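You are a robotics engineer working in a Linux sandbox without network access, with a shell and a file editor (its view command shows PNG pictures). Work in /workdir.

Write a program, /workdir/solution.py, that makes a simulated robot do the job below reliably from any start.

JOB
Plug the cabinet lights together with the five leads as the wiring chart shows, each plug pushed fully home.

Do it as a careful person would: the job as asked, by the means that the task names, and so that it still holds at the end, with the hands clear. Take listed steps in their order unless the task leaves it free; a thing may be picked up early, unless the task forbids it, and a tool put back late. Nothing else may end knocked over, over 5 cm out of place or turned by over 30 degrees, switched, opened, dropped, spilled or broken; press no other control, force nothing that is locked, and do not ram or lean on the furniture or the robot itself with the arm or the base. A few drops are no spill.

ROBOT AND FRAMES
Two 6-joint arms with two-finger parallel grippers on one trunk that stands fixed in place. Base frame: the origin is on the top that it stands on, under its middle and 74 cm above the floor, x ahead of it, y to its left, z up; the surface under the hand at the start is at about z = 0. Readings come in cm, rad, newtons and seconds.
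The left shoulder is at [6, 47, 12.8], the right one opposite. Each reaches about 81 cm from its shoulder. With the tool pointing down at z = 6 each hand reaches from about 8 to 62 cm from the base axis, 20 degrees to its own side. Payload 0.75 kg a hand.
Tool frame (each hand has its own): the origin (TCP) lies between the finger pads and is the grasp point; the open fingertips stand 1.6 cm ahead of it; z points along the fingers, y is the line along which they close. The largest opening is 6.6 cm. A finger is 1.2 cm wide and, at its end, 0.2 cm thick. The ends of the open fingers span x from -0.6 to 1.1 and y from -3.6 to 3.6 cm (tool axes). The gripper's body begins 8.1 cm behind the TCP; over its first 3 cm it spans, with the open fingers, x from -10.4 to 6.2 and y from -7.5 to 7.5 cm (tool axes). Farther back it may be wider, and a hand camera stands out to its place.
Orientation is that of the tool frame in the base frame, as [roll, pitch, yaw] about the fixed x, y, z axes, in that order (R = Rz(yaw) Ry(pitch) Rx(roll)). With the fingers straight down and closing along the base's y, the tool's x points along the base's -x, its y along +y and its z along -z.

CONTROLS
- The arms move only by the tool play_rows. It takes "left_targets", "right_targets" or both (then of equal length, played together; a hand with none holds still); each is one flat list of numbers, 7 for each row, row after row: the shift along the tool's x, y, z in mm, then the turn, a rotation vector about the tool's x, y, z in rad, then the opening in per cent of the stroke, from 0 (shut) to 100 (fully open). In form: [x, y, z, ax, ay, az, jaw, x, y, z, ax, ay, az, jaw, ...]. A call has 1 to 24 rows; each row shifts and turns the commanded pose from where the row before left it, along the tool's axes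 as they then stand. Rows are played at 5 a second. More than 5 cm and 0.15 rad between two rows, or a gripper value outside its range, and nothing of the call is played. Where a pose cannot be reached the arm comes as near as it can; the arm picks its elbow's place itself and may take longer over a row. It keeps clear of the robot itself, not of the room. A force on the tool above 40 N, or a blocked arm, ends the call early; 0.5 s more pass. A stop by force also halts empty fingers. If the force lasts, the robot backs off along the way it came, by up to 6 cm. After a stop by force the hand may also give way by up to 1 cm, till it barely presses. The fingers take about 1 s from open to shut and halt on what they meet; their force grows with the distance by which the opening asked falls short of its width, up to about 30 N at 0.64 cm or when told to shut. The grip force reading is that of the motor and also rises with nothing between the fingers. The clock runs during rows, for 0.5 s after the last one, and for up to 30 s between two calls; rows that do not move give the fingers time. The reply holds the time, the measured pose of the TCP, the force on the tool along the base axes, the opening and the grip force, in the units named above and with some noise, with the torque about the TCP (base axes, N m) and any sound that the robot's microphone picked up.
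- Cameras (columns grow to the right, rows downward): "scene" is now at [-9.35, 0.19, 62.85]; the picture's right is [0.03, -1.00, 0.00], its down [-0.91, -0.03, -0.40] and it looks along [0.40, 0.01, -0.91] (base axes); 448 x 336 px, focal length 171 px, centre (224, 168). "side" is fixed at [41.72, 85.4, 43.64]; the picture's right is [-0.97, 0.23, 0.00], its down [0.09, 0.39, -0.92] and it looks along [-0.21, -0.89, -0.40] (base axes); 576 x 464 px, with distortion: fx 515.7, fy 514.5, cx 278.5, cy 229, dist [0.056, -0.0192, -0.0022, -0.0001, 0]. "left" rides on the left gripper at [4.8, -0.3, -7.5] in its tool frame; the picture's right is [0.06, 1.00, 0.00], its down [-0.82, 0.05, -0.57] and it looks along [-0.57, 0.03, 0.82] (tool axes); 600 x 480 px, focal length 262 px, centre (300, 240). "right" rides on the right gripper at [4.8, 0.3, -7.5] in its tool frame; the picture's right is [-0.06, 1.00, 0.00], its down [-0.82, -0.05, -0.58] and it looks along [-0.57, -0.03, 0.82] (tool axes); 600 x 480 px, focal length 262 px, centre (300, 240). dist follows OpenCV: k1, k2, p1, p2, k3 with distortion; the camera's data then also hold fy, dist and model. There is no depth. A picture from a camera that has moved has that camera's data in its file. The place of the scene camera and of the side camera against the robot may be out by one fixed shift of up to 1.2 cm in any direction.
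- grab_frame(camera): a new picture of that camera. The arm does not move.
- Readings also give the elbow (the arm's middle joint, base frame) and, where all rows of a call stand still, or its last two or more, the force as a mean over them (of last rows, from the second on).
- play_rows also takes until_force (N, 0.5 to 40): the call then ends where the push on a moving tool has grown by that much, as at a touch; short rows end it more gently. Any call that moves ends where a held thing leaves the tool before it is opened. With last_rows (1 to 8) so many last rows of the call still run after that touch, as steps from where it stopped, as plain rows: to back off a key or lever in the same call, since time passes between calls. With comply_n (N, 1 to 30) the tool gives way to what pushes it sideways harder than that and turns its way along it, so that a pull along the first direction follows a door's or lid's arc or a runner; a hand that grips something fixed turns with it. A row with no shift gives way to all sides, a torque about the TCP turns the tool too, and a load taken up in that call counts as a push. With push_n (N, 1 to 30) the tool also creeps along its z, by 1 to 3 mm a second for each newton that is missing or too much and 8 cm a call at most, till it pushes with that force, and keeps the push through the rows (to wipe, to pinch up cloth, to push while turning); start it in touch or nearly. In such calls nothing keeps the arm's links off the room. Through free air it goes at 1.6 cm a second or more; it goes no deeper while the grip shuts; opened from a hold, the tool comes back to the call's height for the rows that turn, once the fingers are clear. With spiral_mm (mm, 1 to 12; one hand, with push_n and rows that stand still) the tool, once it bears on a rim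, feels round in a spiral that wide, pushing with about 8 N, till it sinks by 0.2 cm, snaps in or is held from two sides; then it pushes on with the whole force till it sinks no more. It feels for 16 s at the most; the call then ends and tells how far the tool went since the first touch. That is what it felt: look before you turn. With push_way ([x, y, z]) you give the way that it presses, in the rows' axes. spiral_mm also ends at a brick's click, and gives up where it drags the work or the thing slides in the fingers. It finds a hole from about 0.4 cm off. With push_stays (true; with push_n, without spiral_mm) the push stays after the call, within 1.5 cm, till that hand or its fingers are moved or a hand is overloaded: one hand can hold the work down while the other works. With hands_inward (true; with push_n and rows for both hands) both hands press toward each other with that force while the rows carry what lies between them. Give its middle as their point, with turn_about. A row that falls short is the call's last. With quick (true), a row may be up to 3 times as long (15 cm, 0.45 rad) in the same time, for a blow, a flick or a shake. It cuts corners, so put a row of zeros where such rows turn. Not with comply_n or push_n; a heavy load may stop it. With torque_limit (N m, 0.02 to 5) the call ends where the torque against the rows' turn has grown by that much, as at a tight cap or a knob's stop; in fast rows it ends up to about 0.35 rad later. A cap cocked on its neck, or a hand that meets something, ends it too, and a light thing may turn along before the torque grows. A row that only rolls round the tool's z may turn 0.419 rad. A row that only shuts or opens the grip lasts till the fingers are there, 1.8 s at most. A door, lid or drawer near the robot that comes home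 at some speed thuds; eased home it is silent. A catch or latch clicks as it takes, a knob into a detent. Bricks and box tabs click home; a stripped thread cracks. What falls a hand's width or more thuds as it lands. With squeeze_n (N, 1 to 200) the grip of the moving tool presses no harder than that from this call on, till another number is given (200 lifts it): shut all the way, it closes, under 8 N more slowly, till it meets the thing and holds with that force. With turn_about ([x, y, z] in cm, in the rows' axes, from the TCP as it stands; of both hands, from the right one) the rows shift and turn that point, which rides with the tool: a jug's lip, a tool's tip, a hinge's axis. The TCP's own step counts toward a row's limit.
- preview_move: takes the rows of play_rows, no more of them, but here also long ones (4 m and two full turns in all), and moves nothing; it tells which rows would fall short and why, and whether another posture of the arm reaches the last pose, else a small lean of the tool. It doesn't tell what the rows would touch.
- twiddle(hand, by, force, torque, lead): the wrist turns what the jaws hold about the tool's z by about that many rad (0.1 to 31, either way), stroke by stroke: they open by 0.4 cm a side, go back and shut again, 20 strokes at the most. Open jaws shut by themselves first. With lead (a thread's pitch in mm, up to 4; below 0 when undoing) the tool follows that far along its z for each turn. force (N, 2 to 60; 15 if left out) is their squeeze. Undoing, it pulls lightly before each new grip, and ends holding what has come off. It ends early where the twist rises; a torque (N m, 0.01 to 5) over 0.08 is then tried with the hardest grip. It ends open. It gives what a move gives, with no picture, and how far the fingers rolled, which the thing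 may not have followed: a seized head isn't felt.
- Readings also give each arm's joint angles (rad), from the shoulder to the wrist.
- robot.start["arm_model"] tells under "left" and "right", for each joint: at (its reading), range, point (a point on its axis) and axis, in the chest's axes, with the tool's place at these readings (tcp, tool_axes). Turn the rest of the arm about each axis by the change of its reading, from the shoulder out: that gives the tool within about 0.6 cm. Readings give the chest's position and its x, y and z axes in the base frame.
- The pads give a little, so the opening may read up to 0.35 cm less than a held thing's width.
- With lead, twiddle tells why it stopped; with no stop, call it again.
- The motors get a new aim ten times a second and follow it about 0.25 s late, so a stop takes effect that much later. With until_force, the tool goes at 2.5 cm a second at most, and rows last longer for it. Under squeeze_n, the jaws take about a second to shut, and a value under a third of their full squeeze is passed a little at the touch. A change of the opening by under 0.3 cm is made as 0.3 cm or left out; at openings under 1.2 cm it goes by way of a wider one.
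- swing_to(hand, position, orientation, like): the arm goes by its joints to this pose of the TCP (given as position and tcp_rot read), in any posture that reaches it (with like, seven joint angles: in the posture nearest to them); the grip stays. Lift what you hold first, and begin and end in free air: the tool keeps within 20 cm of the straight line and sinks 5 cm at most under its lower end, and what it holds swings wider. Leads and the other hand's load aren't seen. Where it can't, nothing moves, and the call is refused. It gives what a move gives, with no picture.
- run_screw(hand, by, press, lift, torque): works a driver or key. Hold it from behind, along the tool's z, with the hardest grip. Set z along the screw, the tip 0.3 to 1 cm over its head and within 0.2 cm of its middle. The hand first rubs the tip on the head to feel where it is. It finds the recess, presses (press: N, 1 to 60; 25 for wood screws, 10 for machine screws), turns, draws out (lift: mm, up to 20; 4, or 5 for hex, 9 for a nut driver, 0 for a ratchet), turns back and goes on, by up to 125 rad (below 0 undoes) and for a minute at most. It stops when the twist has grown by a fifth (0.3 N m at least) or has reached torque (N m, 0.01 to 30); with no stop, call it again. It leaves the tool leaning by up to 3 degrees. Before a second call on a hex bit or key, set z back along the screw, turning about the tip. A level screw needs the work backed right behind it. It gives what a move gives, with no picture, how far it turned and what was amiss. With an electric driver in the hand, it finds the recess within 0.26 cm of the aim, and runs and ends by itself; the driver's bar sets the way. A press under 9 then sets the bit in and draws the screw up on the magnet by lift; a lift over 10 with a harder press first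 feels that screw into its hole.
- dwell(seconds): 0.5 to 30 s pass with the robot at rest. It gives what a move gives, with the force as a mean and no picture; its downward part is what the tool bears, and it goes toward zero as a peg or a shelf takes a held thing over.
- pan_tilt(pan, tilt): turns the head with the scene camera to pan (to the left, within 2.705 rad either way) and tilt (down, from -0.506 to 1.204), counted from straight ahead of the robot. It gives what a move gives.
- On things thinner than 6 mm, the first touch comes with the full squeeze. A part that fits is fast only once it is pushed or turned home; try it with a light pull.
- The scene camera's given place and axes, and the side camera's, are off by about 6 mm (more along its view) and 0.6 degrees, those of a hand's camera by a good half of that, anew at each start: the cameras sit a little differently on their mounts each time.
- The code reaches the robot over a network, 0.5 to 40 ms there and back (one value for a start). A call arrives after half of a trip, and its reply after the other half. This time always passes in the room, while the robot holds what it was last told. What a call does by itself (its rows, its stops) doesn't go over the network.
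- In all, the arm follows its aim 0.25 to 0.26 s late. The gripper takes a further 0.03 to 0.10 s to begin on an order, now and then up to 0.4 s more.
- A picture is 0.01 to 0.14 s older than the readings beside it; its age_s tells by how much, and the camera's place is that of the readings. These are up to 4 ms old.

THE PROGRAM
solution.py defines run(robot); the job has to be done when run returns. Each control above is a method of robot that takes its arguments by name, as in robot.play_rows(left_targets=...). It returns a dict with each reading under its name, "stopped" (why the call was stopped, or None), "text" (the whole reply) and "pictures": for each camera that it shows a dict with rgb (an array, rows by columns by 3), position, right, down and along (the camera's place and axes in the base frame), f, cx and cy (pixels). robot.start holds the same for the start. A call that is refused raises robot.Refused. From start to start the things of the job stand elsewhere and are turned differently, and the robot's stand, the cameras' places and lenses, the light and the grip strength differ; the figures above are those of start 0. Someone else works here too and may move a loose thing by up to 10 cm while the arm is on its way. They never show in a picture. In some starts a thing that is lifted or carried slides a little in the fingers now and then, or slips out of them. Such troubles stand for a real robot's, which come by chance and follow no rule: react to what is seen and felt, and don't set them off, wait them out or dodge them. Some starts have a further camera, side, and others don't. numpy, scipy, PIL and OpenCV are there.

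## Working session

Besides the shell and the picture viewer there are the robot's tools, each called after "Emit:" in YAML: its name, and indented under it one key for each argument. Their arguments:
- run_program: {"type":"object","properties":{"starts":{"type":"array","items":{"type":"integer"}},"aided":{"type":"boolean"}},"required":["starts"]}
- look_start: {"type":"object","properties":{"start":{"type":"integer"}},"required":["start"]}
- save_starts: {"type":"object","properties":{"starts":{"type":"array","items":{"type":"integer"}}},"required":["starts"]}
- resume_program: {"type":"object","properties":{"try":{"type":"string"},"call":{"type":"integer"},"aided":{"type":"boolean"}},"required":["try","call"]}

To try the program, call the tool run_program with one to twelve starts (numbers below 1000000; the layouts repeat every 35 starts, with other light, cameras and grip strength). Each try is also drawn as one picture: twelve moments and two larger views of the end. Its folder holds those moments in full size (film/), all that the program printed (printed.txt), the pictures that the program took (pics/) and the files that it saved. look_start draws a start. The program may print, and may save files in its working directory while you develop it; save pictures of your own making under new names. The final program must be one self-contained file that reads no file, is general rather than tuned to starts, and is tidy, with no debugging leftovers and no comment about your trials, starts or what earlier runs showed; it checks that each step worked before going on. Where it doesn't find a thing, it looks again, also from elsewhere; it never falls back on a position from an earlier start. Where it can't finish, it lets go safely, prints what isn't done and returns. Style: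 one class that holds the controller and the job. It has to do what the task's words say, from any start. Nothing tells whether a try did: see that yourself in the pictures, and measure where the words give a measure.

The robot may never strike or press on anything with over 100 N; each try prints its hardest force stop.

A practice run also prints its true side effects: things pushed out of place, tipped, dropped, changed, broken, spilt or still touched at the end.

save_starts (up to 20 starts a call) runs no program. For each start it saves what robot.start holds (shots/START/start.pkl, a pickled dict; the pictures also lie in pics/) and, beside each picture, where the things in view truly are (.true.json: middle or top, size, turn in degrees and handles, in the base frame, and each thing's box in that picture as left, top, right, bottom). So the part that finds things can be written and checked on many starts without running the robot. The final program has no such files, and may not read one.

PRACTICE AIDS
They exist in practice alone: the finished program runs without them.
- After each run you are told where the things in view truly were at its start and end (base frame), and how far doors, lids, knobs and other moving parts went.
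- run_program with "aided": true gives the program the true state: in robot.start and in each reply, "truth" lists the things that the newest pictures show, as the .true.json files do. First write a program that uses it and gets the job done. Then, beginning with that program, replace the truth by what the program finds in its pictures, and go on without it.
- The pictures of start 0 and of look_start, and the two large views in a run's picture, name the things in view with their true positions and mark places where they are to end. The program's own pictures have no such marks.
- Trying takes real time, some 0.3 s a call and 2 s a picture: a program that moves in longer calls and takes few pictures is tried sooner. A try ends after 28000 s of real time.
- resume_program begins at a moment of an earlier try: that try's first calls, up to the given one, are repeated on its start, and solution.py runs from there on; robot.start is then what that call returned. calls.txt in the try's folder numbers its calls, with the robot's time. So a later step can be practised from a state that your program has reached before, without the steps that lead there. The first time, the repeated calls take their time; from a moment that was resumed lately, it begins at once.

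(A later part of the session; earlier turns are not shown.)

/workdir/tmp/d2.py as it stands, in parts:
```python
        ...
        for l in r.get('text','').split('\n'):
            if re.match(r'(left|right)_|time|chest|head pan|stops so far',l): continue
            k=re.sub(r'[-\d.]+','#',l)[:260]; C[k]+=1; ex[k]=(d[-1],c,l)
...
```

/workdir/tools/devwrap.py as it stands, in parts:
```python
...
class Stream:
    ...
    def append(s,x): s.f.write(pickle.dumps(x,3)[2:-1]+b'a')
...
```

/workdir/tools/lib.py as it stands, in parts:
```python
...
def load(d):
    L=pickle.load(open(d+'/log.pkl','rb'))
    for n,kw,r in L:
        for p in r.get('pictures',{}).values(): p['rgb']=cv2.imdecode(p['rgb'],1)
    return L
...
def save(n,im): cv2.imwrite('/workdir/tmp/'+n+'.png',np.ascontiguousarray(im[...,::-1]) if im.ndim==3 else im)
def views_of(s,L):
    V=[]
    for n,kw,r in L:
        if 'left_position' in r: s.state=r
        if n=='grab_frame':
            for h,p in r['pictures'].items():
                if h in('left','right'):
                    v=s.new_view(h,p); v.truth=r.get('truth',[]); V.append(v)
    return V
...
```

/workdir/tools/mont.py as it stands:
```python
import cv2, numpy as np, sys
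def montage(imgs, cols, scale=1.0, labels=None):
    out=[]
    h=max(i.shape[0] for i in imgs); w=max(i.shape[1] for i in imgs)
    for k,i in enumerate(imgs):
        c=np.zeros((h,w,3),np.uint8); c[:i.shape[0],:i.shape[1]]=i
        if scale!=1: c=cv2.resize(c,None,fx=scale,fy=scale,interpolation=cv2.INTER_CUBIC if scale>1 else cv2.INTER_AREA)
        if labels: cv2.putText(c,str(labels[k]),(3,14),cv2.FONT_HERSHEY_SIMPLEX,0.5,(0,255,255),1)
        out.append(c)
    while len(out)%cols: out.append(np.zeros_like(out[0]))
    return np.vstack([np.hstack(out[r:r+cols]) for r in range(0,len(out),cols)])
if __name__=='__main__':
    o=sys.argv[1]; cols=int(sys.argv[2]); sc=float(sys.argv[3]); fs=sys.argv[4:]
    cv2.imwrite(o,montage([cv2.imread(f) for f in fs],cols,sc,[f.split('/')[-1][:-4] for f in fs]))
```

Emit:
run_program:
  starts: [106,108,109,110,111,112,113,114,115,116]

```text
start 106: the program ran to its end; ended at 1480 s after 1346 calls; force stops 0; side effects: none; picture: runs/024_start106/film.png
truly, at the start (base frame, cm): red lead middle [14.2, 17.0, 0.3]; red plug middle [15.3, 30.1, 0.6], turned -84.0 degrees; red plug middle [13.0, 4.0, 0.6], turned -92.0 degrees; yellow lead middle [21.9, -22.2, 0.5]; yellow plug middle [17.6, -9.8, 0.9], turned -26.0 degrees; yellow plug middle [25.9, -34.6, 0.6], turned -130.0 degrees; white lead middle [18.2, -10.1, 0.2]; white plug middle [22.2, 9.6, 0.6], turned -95.0 degrees; white plug middle [14.1, -29.7, 0.6], turned -102.0 degrees; white lead middle [25.7, 23.2, 0.2]; white plug middle [23.5, 43.1, 0.6], turned -81.0 degrees; white plug middle [27.9, 3.2, 0.6], turned -88.0 degrees; white lead middle [29.7, 0.9, 0.2]; white plug middle [30.0, 20.9, 0.6], turned -88.0 degrees; white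 plug middle [29.4, -19.2, 0.6], turned -93.0 degrees; wiring chart middle [59.6, 4.5, 13.3], turned -84.0 degrees
truly, at the end (base frame, cm): red lead middle [26.7, 19.9, 1.8]; red plug middle [33.7, 23.0, 3.4], turned 90.0 degrees; red plug middle [33.7, 17.5, 3.4], turned 19.0 degrees; yellow lead middle [27.6, 11.0, 1.5]; yellow plug middle [33.7, 8.5, 3.4], turned -29.0 degrees; yellow plug middle [33.7, 13.5, 3.4], turned 159.0 degrees; white lead middle [23.6, -2.7, 1.5]; white plug middle [33.7, 4.5, 3.4], turned 48.0 degrees; white plug middle [33.7, -10.5, 3.4], turned 8.0 degrees; white lead middle [24.8, -15.3, 1.6]; white plug middle [33.6, -26.5, 3.4], turned -48.0 degrees; white lead middle [24.1, -9.2, 1.3]; white plug middle [33.5, -18.5, 3.4], turned -170.0 degrees; white plug middle [33.7, 0.5, 3.4], turned -47.0 degrees; thirty-two amp breaker middle [20.5, -74.7, 3.9], turned -90.0 degrees; blank module middle [33.5, -77.2, 3.6], turned -90.0 degrees

start 108: the program ran to its end; ended at 1084 s after 943 calls; force stops 0; side effects: none; picture: runs/024_start108/film.png
truly, at the start (base frame, cm): red lead middle [20.3, 26.8, 0.3]; red plug middle [18.8, 39.8, 0.6], turned -72.0 degrees; red plug middle [21.9, 13.8, 0.6], turned -81.0 degrees; yellow lead middle [15.2, -15.9, 0.3]; yellow plug middle [13.4, -2.9, 0.6], turned -75.0 degrees; yellow plug middle [17.1, -28.8, 0.6], turned -81.0 degrees; white lead middle [23.9, -18.3, 0.2]; white plug middle [22.0, 1.6, 0.6], turned -79.0 degrees; white plug middle [25.9, -38.3, 0.6], turned -88.0 degrees; white lead middle [21.8, 8.9, 0.2]; white plug middle [24.5, 28.8, 0.6], turned -95.0 degrees; white plug middle [19.2, -11.0, 0.6], turned -102.0 degrees; white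 lead middle [28.7, 2.0, 0.2]; white plug middle [28.4, 22.1, 0.6], turned -86.0 degrees; white plug middle [29.0, -18.1, 0.6], turned -92.0 degrees; wiring chart middle [55.7, -3.5, 13.3], turned -90.0 degrees
truly, at the end (base frame, cm): red lead middle [26.6, 19.9, 2.0]; red plug middle [33.7, 17.5, 3.4], turned 64.0 degrees; red plug middle [33.7, 23.0, 3.4], turned -124.0 degrees; yellow lead middle [27.6, 12.5, 1.9]; yellow plug middle [33.7, 8.5, 3.4], turned 11.0 degrees; yellow plug middle [33.7, 13.5, 3.4], turned -176.0 degrees; white lead middle [23.9, -9.1, 1.7]; white plug middle [33.7, -18.5, 3.4], turned 121.0 degrees; white lead middle [23.7, -3.7, 1.3]; white plug middle [33.6, -10.5, 3.4], turned -44.0 degrees; white plug middle [33.6, 4.5, 3.4], turned -88.0 degrees; white lead middle [24.7, -15.4, 1.6]; white plug middle [33.7, -3.5, 3.4], turned 32.0 degrees; white plug middle [33.6, -26.5, 3.4], turned 1.0 degrees; thirty-two amp breaker middle [20.5, -74.7, 3.9], turned -90.0 degrees

start 109: the program ran to its end; ended at 1131 s after 955 calls; force stops 0; side effects: none; picture: runs/024_start109/film.png
truly, at the start (base frame, cm): red lead middle [7.4, 20.0, 0.3]; red plug middle [6.1, 33.0, 0.6], turned -73.0 degrees; red plug middle [8.7, 7.0, 0.6], turned -82.0 degrees; yellow lead middle [24.7, -23.4, 0.3]; yellow plug middle [20.0, -11.2, 0.6], turned -58.0 degrees; yellow plug middle [27.9, -36.0, 0.6], turned -73.0 degrees; white lead middle [26.3, -14.9, 0.6]; white plug middle [28.1, 5.2, 0.6], turned 177.0 degrees; white plug middle [23.2, -34.7, 0.6], turned -18.0 degrees; white lead middle [20.3, 22.3, 0.2]; white plug middle [25.6, 41.7, 0.6], turned -102.0 degrees; white plug middle [15.0, 2.9,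 0.6], turned -110.0 degrees; white lead middle [25.8, -2.4, 0.2]; white plug middle [24.9, 17.6, 0.6], turned -87.0 degrees; white plug middle [27.6, -22.2, 0.6], turned -81.0 degrees; wiring chart middle [52.6, 5.6, 13.3], turned -96.0 degrees
truly, at the end (base frame, cm): red lead middle [21.5, 20.0, 2.2]; red plug middle [28.7, 17.5, 3.4], turned 75.0 degrees; red plug middle [28.7, 23.0, 3.4], turned -31.0 degrees; yellow lead middle [21.6, 11.1, 1.9]; yellow plug middle [28.7, 8.5, 3.4], turned 3.0 degrees; yellow plug middle [28.7, 13.5, 3.4], turned -108.0 degrees; white lead middle [18.6, -2.9, 1.6]; white plug middle [28.7, -10.5, 3.4], turned 91.0 degrees; white plug middle [28.7, 4.5, 3.4], turned 90.0 degrees; white lead middle [19.1, -8.6, 1.5]; white plug middle [28.7, -18.5, 3.4], turned -138.0 degrees; white plug middle [28.7, 0.5, 3.4], turned 98.0 degrees; white lead middle [19.8, -15.3, 1.4]; white plug middle [28.7, -26.5, 3.4], turned -114.0 degrees; white plug middle [28.7, -3.5, 3.4], turned 94.0 degrees; thirty-two amp breaker middle [15.5, -74.7, 3.9], turned -90.0 degrees

start 110: the program ran to its end; ended at 1777 s after 1555 calls; force stops 1, the hardest at 40 N; side effects: none; picture: runs/024_start110/film.png
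truly, at the start (base frame, cm): red lead middle [10.7, 8.1, 0.3]; red plug middle [12.2, 21.1, 0.6], turned -85.0 degrees; red plug middle [9.2, -4.9, 0.6], turned -94.0 degrees; yellow lead middle [21.6, -26.1, 0.3]; yellow plug middle [23.1, -13.1, 0.6], turned -95.0 degrees; yellow plug middle [20.4, -39.1, 0.6], turned -92.0 degrees; white lead middle [25.9, -16.5, 0.2]; white plug middle [26.2, 3.5, 0.6], turned -86.0 degrees; white plug middle [27.1, -36.6, 0.6], turned -92.0 degrees; white lead middle [24.6, 12.6, 0.2]; white plug middle [29.2, 32.2, 0.6], turned -102.0 degrees; white plug middle [19.9, -6.9, 0.6], turned -104.0 degrees; white lead middle [26.5, -2.5, 0.4]; white plug middle [26.2, 17.4, 1.0], turned 175.0 degrees; white plug middle [23.5, -22.2, 0.6], turned -103.0 degrees; wiring chart middle [52.6, -12.0, 13.3], turned -89.0 degrees
truly, at the end (base frame, cm): red lead middle [21.5, 15.3, 2.1]; red plug middle [28.7, 12.5, 3.4], turned -89.0 degrees; red plug middle [28.7, 18.0, 3.4], turned 91.0 degrees; yellow lead middle [21.6, 6.2, 1.8]; yellow plug middle [28.7, 3.5, 3.4], turned -136.0 degrees; yellow plug middle [28.7, 8.5, 3.4], turned 61.0 degrees; white lead middle [21.2, -17.6, 3.1]; white plug middle [28.5, -23.4, 3.3], turned -92.0 degrees; white plug middle [28.6, -4.5, 3.5], turned -163.0 degrees; white lead middle [18.7, -9.1, 1.4]; white plug middle [28.6, -15.5, 3.4], turned -27.0 degrees; white plug middle [28.7, -0.5, 3.4], turned -92.0 degrees; white lead middle [28.3, -22.1, 3.3]; white plug middle [28.7, -31.5, 3.4], turned 91.0 degrees; white plug middle [28.6, -8.5, 3.4], turned -4.0 degrees; wiring chart middle [52.6, -12.0, 13.3], turned -89.0 degrees

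start 111: the program ran to its end; ended at 1094 s after 936 calls; force stops 0; side effects: none; picture: runs/024_start111/film.png
truly, at the start (base frame, cm): red lead middle [11.6, 12.5, 0.3]; red plug middle [8.8, 25.3, 0.6], turned -75.0 degrees; red plug middle [14.4, -0.3, 0.6], turned -77.0 degrees; yellow lead middle [26.2, -19.8, 0.3]; yellow plug middle [25.0, -6.7, 0.6], turned -77.0 degrees; yellow plug middle [27.6, -32.8, 0.6], turned -83.0 degrees; white lead middle [9.7, -11.1, 0.2]; white plug middle [15.5, 8.1, 0.6], turned 38.0 degrees; white plug middle [3.9, -30.3, 0.6], turned -113.0 degrees; white lead middle [28.6, 26.5, 0.2]; white plug middle [30.3, 46.5, 0.6], turned -92.0 degrees; white plug middle [26.9, 6.5, 0.6], turned -99.0 degrees; white lead middle [30.3, 3.7, 0.2]; white plug middle [30.0, 23.8, 0.6], turned -86.0 degrees; white plug middle [30.5, -16.4, 0.6], turned -92.0 degrees; wiring chart middle [56.6, 5.0, 13.3], turned -88.0 degrees
truly, at the end (base frame, cm): red lead middle [27.8, 22.5, 2.0]; red plug middle [33.7, 17.5, 3.4], turned 23.0 degrees; red plug middle [33.6, 23.0, 3.3], turned -171.0 degrees; yellow lead middle [27.1, 9.3, 2.9]; yellow plug middle [33.7, 13.5, 3.4], turned 133.0 degrees; yellow plug middle [33.7, 8.5, 3.4], turned -32.0 degrees; white lead middle [23.6, -2.9, 1.5]; white plug middle [33.7, 4.5, 3.4], turned 87.0 degrees; white plug middle [33.7, -10.5, 3.4], turned 46.0 degrees; white lead middle [24.1, -9.3, 1.4]; white plug middle [33.7, -18.5, 3.4], turned -96.0 degrees; white plug middle [33.7, 0.5, 3.4], turned 10.0 degrees; white lead middle [24.8, -15.0, 1.4]; white plug middle [33.7, -26.5, 3.4], turned -135.0 degrees; white plug middle [33.7, -3.5, 3.4], turned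 109.0 degrees; thirty-two amp breaker middle [20.5, -74.7, 3.9], turned -90.0 degrees

start 112: the program ran to its end; ended at 1143 s after 990 calls; force stops 0; side effects: none; picture: runs/024_start112/film.png
truly, at the start (base frame, cm): red lead middle [20.0, 10.0, 0.4]; red plug middle [20.9, 23.0, 0.6], turned -91.0 degrees; red plug middle [18.3, -2.9, 0.6], turned -107.0 degrees; yellow lead middle [30.9, -26.7, 0.3]; yellow plug middle [26.1, -14.5, 0.6], turned -62.0 degrees; yellow plug middle [35.7, -38.8, 0.6], turned -68.0 degrees; white lead middle [12.4, -9.9, 0.2]; white plug middle [12.7, 9.9, 0.6], turned -86.0 degrees; white plug middle [7.9, -29.3, 0.6], turned -107.0 degrees; white lead middle [20.2, 16.3, 0.2]; white plug middle [15.7, 35.9, 0.6], turned -75.0 degrees; white plug middle [23.9, -3.2, 0.6], turned -81.0 degrees; white lead middle [31.0, -3.2, 0.2]; white plug middle [29.9, 16.8, 0.6], turned -84.0 degrees; white plug middle [32.0, -23.3, 0.6], turned -89.0 degrees; wiring chart middle [58.3, 9.9, 13.3], turned -83.0 degrees
truly, at the end (base frame, cm): red lead middle [26.6, 20.2, 1.8]; red plug middle [33.7, 23.0, 3.4], turned -74.0 degrees; red plug middle [33.7, 17.5, 3.4], turned 138.0 degrees; yellow lead middle [27.6, 12.9, 2.1]; yellow plug middle [33.6, 8.5, 3.4], turned -72.0 degrees; yellow plug middle [33.7, 13.5, 3.4], turned 154.0 degrees; white lead middle [23.6, -3.1, 1.6]; white plug middle [33.6, 4.5, 3.4], turned 105.0 degrees; white plug middle [33.7, -10.5, 3.4], turned 79.0 degrees; white lead middle [25.2, -11.5, 3.5]; white plug middle [33.6, -18.5, 3.5], turned -172.0 degrees; white plug middle [33.6, 0.4, 3.4], turned -85.0 degrees; white lead middle [32.4, -17.0, 2.6]; white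 plug middle [33.6, -26.5, 3.5], turned 90.0 degrees; white plug middle [33.7, -3.5, 3.4], turned 91.0 degrees; thirty-two amp breaker middle [20.5, -74.7, 3.9], turned -90.0 degrees

start 113: the program ran to its end; ended at 1282 s after 1102 calls; force stops 0; side effects: none; picture: runs/024_start113/film.png
truly, at the start (base frame, cm): red lead middle [9.5, 10.8, 0.3]; red plug middle [8.2, 23.8, 0.6], turned -73.0 degrees; red plug middle [10.8, -2.3, 0.6], turned -82.0 degrees; yellow lead middle [20.6, -17.2, 0.3]; yellow plug middle [17.7, -4.5, 0.6], turned -70.0 degrees; yellow plug middle [23.7, -29.9, 0.6], turned -76.0 degrees; white lead middle [24.5, -14.2, 0.2]; white plug middle [19.8, 5.3, 0.6], turned -71.0 degrees; white plug middle [29.2, -33.7, 0.6], turned -80.0 degrees; white lead middle [25.7, 14.8, 0.2]; white plug middle [27.0, 34.9, 0.6], turned -91.0 degrees; white plug middle [24.3, -5.2, 0.6], turned -98.0 degrees; white lead middle [29.6, -0.3, 0.2]; white plug middle [29.1, 19.8, 0.6], turned -85.0 degrees; white plug middle [30.1, -20.4, 0.6], turned -91.0 degrees; wiring chart middle [59.5, 0.4, 13.3], turned -85.0 degrees
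truly, at the end (base frame, cm): red lead middle [26.6, 19.9, 1.9]; red plug middle [33.7, 23.0, 3.4], turned 34.0 degrees; red plug middle [33.7, 17.5, 3.5], turned 0.0 degrees; yellow lead middle [26.6, 11.1, 1.9]; yellow plug middle [33.7, 8.5, 3.4], turned 89.0 degrees; yellow plug middle [33.7, 13.5, 3.4], turned -19.0 degrees; white lead middle [23.9, -9.2, 1.7]; white plug middle [33.7, -18.6, 3.4], turned -146.0 degrees; white plug middle [33.7, 0.5, 3.4], turned 155.0 degrees; white lead middle [23.7, -3.9, 1.3]; white plug middle [33.6, -10.5, 3.4], turned 27.0 degrees; white plug middle [33.6, 4.5, 3.4], turned -87.0 degrees; white lead middle [31.7, -18.3, 2.2]; white plug middle [33.6, -26.5, 3.5], turned -177.0 degrees; white plug middle [33.6, -3.5, 3.4], turned 17.0 degrees; thirty-two amp breaker middle [20.5, -74.7, 3.9], turned -90.0 degrees

start 114: the program ran to its end; ended at 1326 s after 1101 calls; force stops 1, the hardest at 40 N; side effects: none; picture: runs/024_start114/film.png
truly, at the start (base frame, cm): red lead middle [10.9, 18.3, 0.3]; red plug middle [16.0, 30.3, 0.6], turned -101.0 degrees; red plug middle [5.9, 6.2, 0.6], turned -110.0 degrees; yellow lead middle [18.8, -24.3, 0.3]; yellow plug middle [25.2, -12.9, 0.6], turned -112.0 degrees; yellow plug middle [12.6, -35.8, 0.6], turned -118.0 degrees; white lead middle [9.0, -6.4, 0.2]; white plug middle [13.2, 13.2, 0.6], turned -97.0 degrees; white plug middle [4.8, -26.0, 0.6], turned -106.0 degrees; white lead middle [32.7, 27.0, 0.2]; white plug middle [32.8, 47.1, 0.6], turned -87.0 degrees; white plug middle [32.5, 6.9, 0.6], turned -95.0 degrees; white lead middle [30.1, 1.2, 0.2]; white plug middle [30.0, 21.3, 0.6], turned -87.0 degrees; white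 plug middle [30.1, -18.9, 0.6], turned -92.0 degrees; wiring chart middle [61.9, -2.3, 13.3], turned -94.0 degrees
truly, at the end (base frame, cm): red lead middle [26.6, 20.1, 1.9]; red plug middle [33.7, 23.0, 3.4], turned 90.0 degrees; red plug middle [33.6, 17.5, 3.5], turned 1.0 degrees; yellow lead middle [26.7, 11.4, 1.8]; yellow plug middle [33.7, 8.5, 3.4], turned 2.0 degrees; yellow plug middle [33.7, 13.5, 3.4], turned -11.0 degrees; white lead middle [24.0, -8.9, 1.4]; white plug middle [33.7, -18.5, 3.4], turned -63.0 degrees; white plug middle [33.7, 0.5, 3.4], turned -81.0 degrees; white lead middle [25.5, -4.5, 1.6]; white plug middle [33.7, 4.5, 3.4], turned 67.0 degrees; white plug middle [33.7, -10.5, 3.4], turned -20.0 degrees; white lead middle [24.8, -15.1, 1.3]; white plug middle [33.7, -3.5, 3.4], turned 15.0 degrees; white plug middle [33.7, -26.5, 3.4], turned 91.0 degrees; thirty-two amp breaker middle [20.5, -74.7, 3.9], turned -90.0 degrees

start 115: the program ran to its end; ended at 1332 s after 1134 calls; force stops 0; side effects: none; picture: runs/024_start115/film.png
truly, at the start (base frame, cm): red lead middle [9.3, 14.9, 0.3]; red plug middle [7.8, 27.9, 0.6], turned -65.0 degrees; red plug middle [11.5, 2.0, 0.6], turned -73.0 degrees; yellow lead middle [25.7, -23.3, 0.3]; yellow plug middle [24.6, -10.3, 0.6], turned -78.0 degrees; yellow plug middle [27.0, -36.3, 0.6], turned -84.0 degrees; white lead middle [14.0, -9.9, 0.2]; white plug middle [13.4, 10.1, 0.6], turned -79.0 degrees; white plug middle [15.0, -30.0, 0.6], turned -87.0 degrees; white lead middle [19.3, 16.6, 0.2]; white plug middle [14.8, 36.2, 0.6], turned -74.0 degrees; white plug middle [23.7, -3.0, 0.6], turned -81.0 degrees; white lead middle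 [26.3, 4.4, 0.2]; white plug middle [23.5, 24.3, 0.6], turned -79.0 degrees; white plug middle [29.1, -15.5, 0.6], turned -85.0 degrees; wiring chart middle [62.6, 4.5, 13.3], turned -92.0 degrees
truly, at the end (base frame, cm): red lead middle [26.6, 20.0, 1.9]; red plug middle [33.7, 17.5, 3.4], turned 98.0 degrees; red plug middle [33.7, 23.0, 3.4], turned -90.0 degrees; yellow lead middle [27.9, 12.1, 1.7]; yellow plug middle [33.7, 13.5, 3.4], turned -162.0 degrees; yellow plug middle [33.7, 8.5, 3.4], turned 145.0 degrees; white lead middle [24.0, -8.9, 1.6]; white plug middle [33.7, -18.5, 3.4], turned -114.0 degrees; white plug middle [33.6, 0.5, 3.4], turned -162.0 degrees; white lead middle [23.6, -3.0, 1.3]; white plug middle [33.7, -10.5, 3.4], turned -32.0 degrees; white plug middle [33.7, 4.5, 3.4], turned -91.0 degrees; white lead middle [24.6, -14.9, 1.8]; white plug middle [33.7, -26.5, 3.4], turned -177.0 degrees; white plug middle [33.7, -3.5, 3.4], turned 174.0 degrees; thirty-two amp breaker middle [20.5, -74.7, 3.9], turned -90.0 degrees

start 116: the program ran to its end; ended at 1132 s after 967 calls; force stops 0; side effects: none; picture: runs/024_start116/film.png
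truly, at the start (base frame, cm): red lead middle [11.4, 18.2, 0.3]; red plug middle [13.3, 31.1, 0.6], turned -87.0 degrees; red plug middle [9.6, 5.2, 0.6], turned -95.0 degrees; yellow lead middle [16.2, -16.5, 0.3]; yellow plug middle [13.1, -3.8, 0.6], turned -69.0 degrees; yellow plug middle [19.4, -29.2, 0.6], turned -76.0 degrees; white lead middle [8.7, -6.5, 0.2]; white plug middle [13.1, 13.1, 0.6], turned -97.0 degrees; white plug middle [4.3, -26.1, 0.6], turned -106.0 degrees; white lead middle [21.5, 11.6, 0.2]; white plug middle [17.2, 31.2, 0.6], turned -74.0 degrees; white plug middle [25.9, -8.0, 0.6], turned -82.0 degrees; white lead middle [29.1, -1.8, 0.2]; white plug middle [27.6, 18.2, 0.6], turned -83.0 degrees; white plug middle [30.5, -21.8, 0.6], turned -88.0 degrees; wiring chart middle [55.5, 7.3, 13.3], turned -92.0 degrees
truly, at the end (base frame, cm): red lead middle [27.8, 22.4, 2.2]; red plug middle [33.7, 17.5, 3.4], turned 40.0 degrees; red plug middle [33.6, 23.0, 3.5], turned -4.0 degrees; yellow lead middle [26.6, 11.2, 1.9]; yellow plug middle [33.6, 8.5, 3.4], turned 164.0 degrees; yellow plug middle [33.7, 13.5, 3.4], turned -38.0 degrees; white lead middle [23.6, -3.0, 1.6]; white plug middle [33.7, 4.5, 3.4], turned 13.0 degrees; white plug middle [33.7, -10.5, 3.4], turned -97.0 degrees; white lead middle [24.0, -9.3, 1.4]; white plug middle [33.6, -18.5, 3.5], turned 174.0 degrees; white plug middle [33.6, 0.4, 3.4], turned -83.0 degrees; white lead middle [24.8, -15.4, 1.5]; white plug middle [33.7, -3.5, 3.4], turned -81.0 degrees; white plug middle [33.7, -26.5, 3.4], turned -106.0 degrees; thirty-two amp breaker middle [20.5, -74.7, 3.9], turned -90.0 degrees
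```

```bash
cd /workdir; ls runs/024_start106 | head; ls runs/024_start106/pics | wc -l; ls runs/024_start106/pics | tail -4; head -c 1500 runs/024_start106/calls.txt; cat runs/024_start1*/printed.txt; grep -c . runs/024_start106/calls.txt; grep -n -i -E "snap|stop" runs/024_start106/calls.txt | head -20
```

```text
calls.txt
film
film.png
pics
printed.txt
solution.py
482
987_left.json
987_left.png
989_left.json
989_left.png
1 0.8 s swing_to
2 1.5 s swing_to
3 3.6 s play_rows
4 4.3 s swing_to
5 5.6 s play_rows
6 5.6 s grab_frame
7 7.0 s play_rows
8 7.0 s grab_frame
9 8.3 s play_rows
10 8.3 s grab_frame
11 10.2 s play_rows
12 10.2 s grab_frame
13 11.3 s play_rows
14 11.3 s grab_frame
15 12.7 s play_rows
16 12.7 s grab_frame
17 13.4 s swing_to
18 15.2 s play_rows
19 15.2 s grab_frame
20 16.5 s play_rows
21 16.5 s grab_frame
22 18.0 s play_rows
23 18.0 s grab_frame
24 21.4 s play_rows
25 21.4 s grab_frame
26 26.3 s play_rows
27 26.3 s grab_frame
28 29.1 s play_rows
29 29.1 s grab_frame
30 31.6 s play_rows
31 31.6 s grab_frame
32 32.7 s play_rows
33 36.3 s play_rows
34 37.0 s swing_to
35 39.5 s play_rows
36 39.5 s grab_frame
37 40.8 s play_rows
38 40.8 s grab_frame
39 42.0 s play_rows
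40 42.0 s grab_frame
41 43.9 s play_rows
42 43.9 s grab_frame
43 45.1 s play_rows
44 45.1 s grab_frame
45 46.5 s play_rows
46 46.5 s grab_frame
47 47.2 s swing_to
48 48.9 s play_rows
49 48.9 s grab_frame
50 50.2 s play_rows
51 50.2 s grab_frame
52 51.8 s play_rows
53 51.8 s grab_frame
54 55.1 s play_rows
55 55.1 s grab_frame
56 60.1 s play_rows
57 60.1 s grab_frame
58 62.6 s play_rows
59 62.6 s grab_frame
60 65.2 s play_rows
61 65.2 s grab_frame
62 96.7 s play_rows
63 98.0 s play_rows
64 98.0 s grab_frame
65 99.8 s play_rows
66 99.8 s grab_frame
67 101.1 s play_rows
68 101.1 s grab_frame
69 104.4 s play_rows
70 105.2 s play_rows
71 105.9 s play_rows
72 106.6 s play_rows
73 107.3 s play_rows
74 108.6 s play_rows
75 109.81346
```

View /workdir/runs/024_start110/film.png

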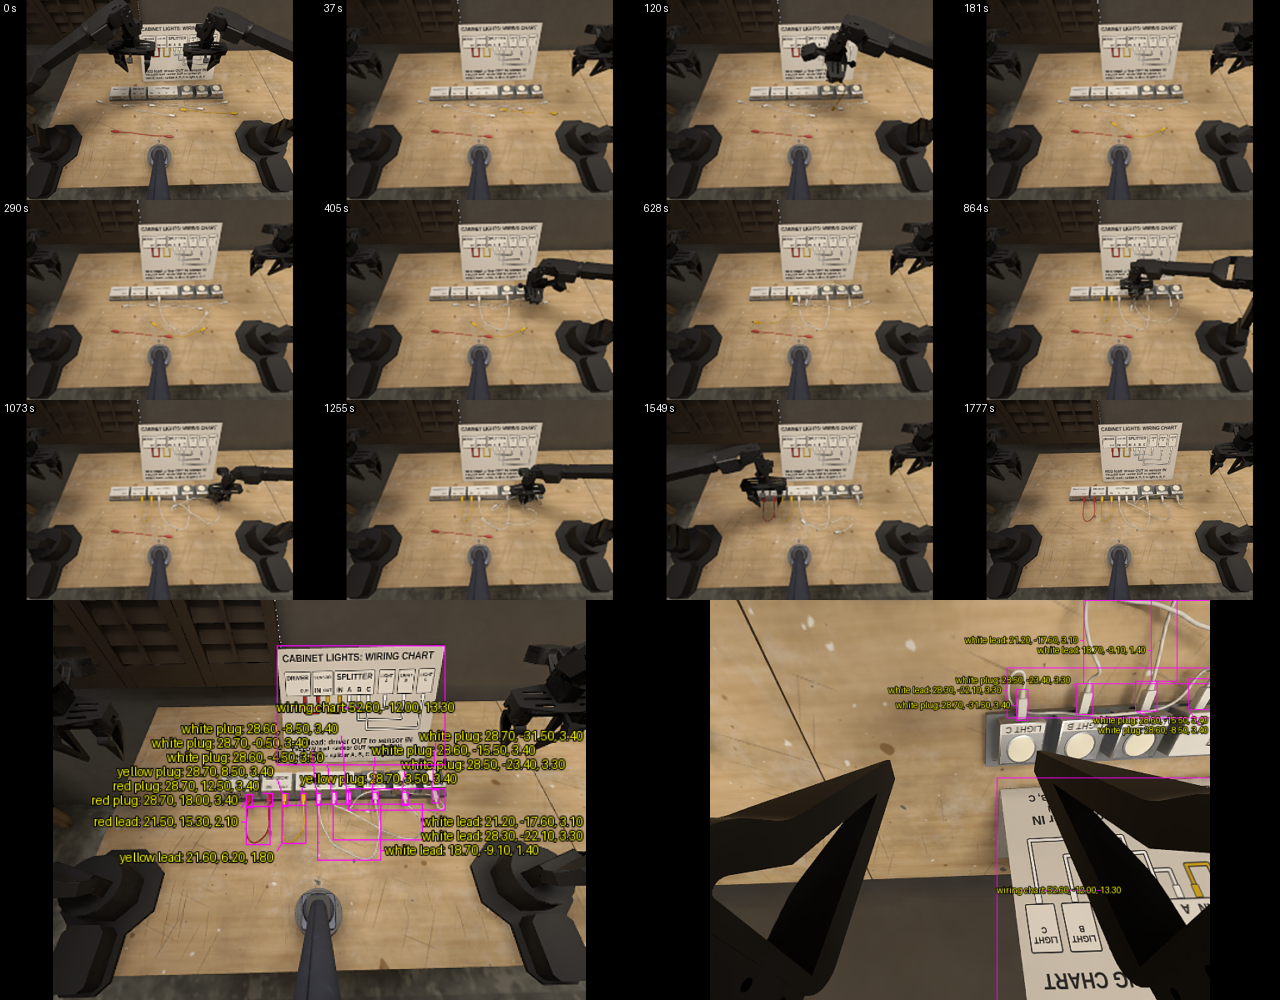

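```bash
cd /workdir && cat runs/024_start110/pics/8_right.json runs/024_start110/pics/008_right.json 2>/dev/null | head -c 600; cat > tools/pics.py <<'E'
# usage: pics.py RUN_DIR [first last] : lists the low pictures of a run without a log, and draws those at the rail
from lib import *
import json,os,re
d=sys.argv[1]; a,b=(int(sys.argv[2]),int(sys.argv[3])) if len(sys.argv)>2 else (62,9999)
F=sorted((int(os.path.basename(f).split('_')[0]),f) for f in glob.glob(d+'/pics/*.json') if re.search('left|right',os.path.basename(f)) and 'true' not in f)
out=[];ims=[];last=None
for c,f in F:
    j=json.load(open(f)); p=np.array(j['position']); al=np.array(j['along'])
    if a<=c<=b and p[2]<19.5:
        kind='A' if p[2]<14 else 'g'
        if kind=='A' or last!='g': out.append('%s%s%d(%.0f,%.0f)'%('\n' if kind=='g' else '',kind,c,*(p+al*(p[2]-(3.45 if kind=='A' else .6))/-al[2])[:2]))
        if kind=='A':
            im=cv2.imread(f[:-4]+'png')[130:400,180:420]; im=np.uint8(255*(im/255)**.7).copy(); cv2.putText(im,str(c),(2,12),0,.45,(0,255,255)); ims.append(im[...,::-1])
        last=kind
    else: last=None
print(' '.join(out))
ims+=[0*ims[0]]*(-len(ims)%8); save('a',np.vstack([np.hstack(ims[k:k+8]) for k in range(0,len(ims),8)]))
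E
./py tools/pics.py runs/024_start106; cp tmp/a.png tmp/b.png; ./py tools/pics.py runs/024_start110
```

```text
g64(26,-9) A117(33,-27) A255(33,-1) 
g328(19,-35) A349(33,-19) A464(33,-20) 
g548(22,-7) A586(33,-27) 
g658(26,3) A681(33,-5) 
g825(41,-10) A842(33,-5) A900(21,35) 
g902(15,38) A929(32,23) 
g987(14,-2) A1008(32,17) 
g1062(33,16) A1100(34,3) 
g1153(24,-30) A1173(33,-12) 
g1231(16,-1) A1263(32,8) 
g1321(8,27) A1352(32,13)

g64(26,-9) 
g148(24,-16) A186(27,-0) 
g247(23,-34) A268(28,-16) 
g339(16,-29) A379(27,-4) A392(27,-4) A411(27,-4) 
g467(25,5) A501(28,4) 
g568(24,28) A589(28,9) 
g649(24,-47) A687(27,-31) 
g744(31,-3) A762(28,-9) 
g879(36,-32) 
g938(20,-14) A962(28,-31) A1056(27,-23) 
g1185(24,-19) A1206(27,-8) 
g1262(18,29) A1290(28,13) A1357(24,37) 
g1359(19,41) A1376(28,19) 
g1433(14,-9) A1469(27,-24) 
g1545(24,2) A1563(28,-4)
```

View /workdir/tmp/a.png

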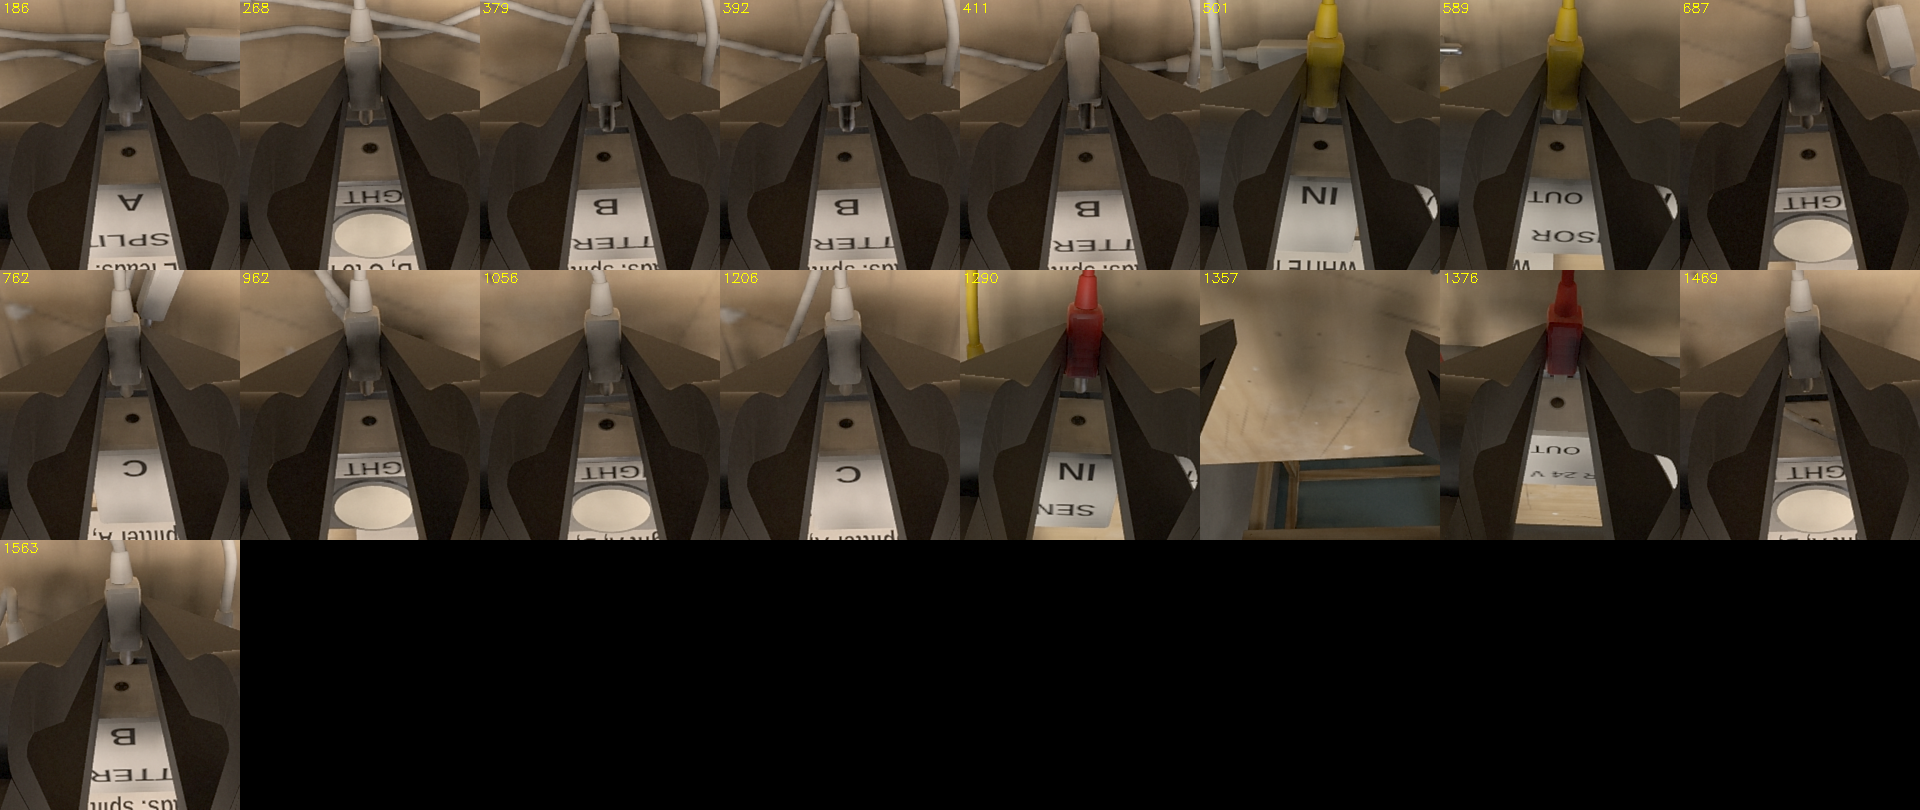

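```bash
cd /workdir && ls && ls src tools && md5sum solution.py tmp/final_024.py && ls -d */ | head -50
```

```text
core.py
pics
py
runs
shots
solution.py
src
start0
tmp
tools
src:
10_head.py
20_motion.py
30_calib.py
35_maps.py
40_rail.py
50_leads.py
55_plug.py
60_hands.py
70_plan.py
80_job.py

tools:
base0.py
base1.py
build.py
calls.py
clasps.py
crop.py
devwrap.py
ed.py
exp1.py
exp2.py
exp3.py
exp4.py
exp5.py
fit1.py
fit2.py
fit3.py
ins.py
job.py
joints.py
lands.py
lib.py
mont.py
ortho.py
ortho2.py
pics.py
plans.py
presses.py
quiet.txt
rep.py
res7.py
resume.py
scan.py
score.py
see.py
sfm.py
surveys.py
think.py
0268e6031c6a5bcabbb28db87394216a  solution.py
0268e6031c6a5bcabbb28db87394216a  tmp/final_024.py
pics/
runs/
shots/
src/
start0/
tmp/
tools/
```

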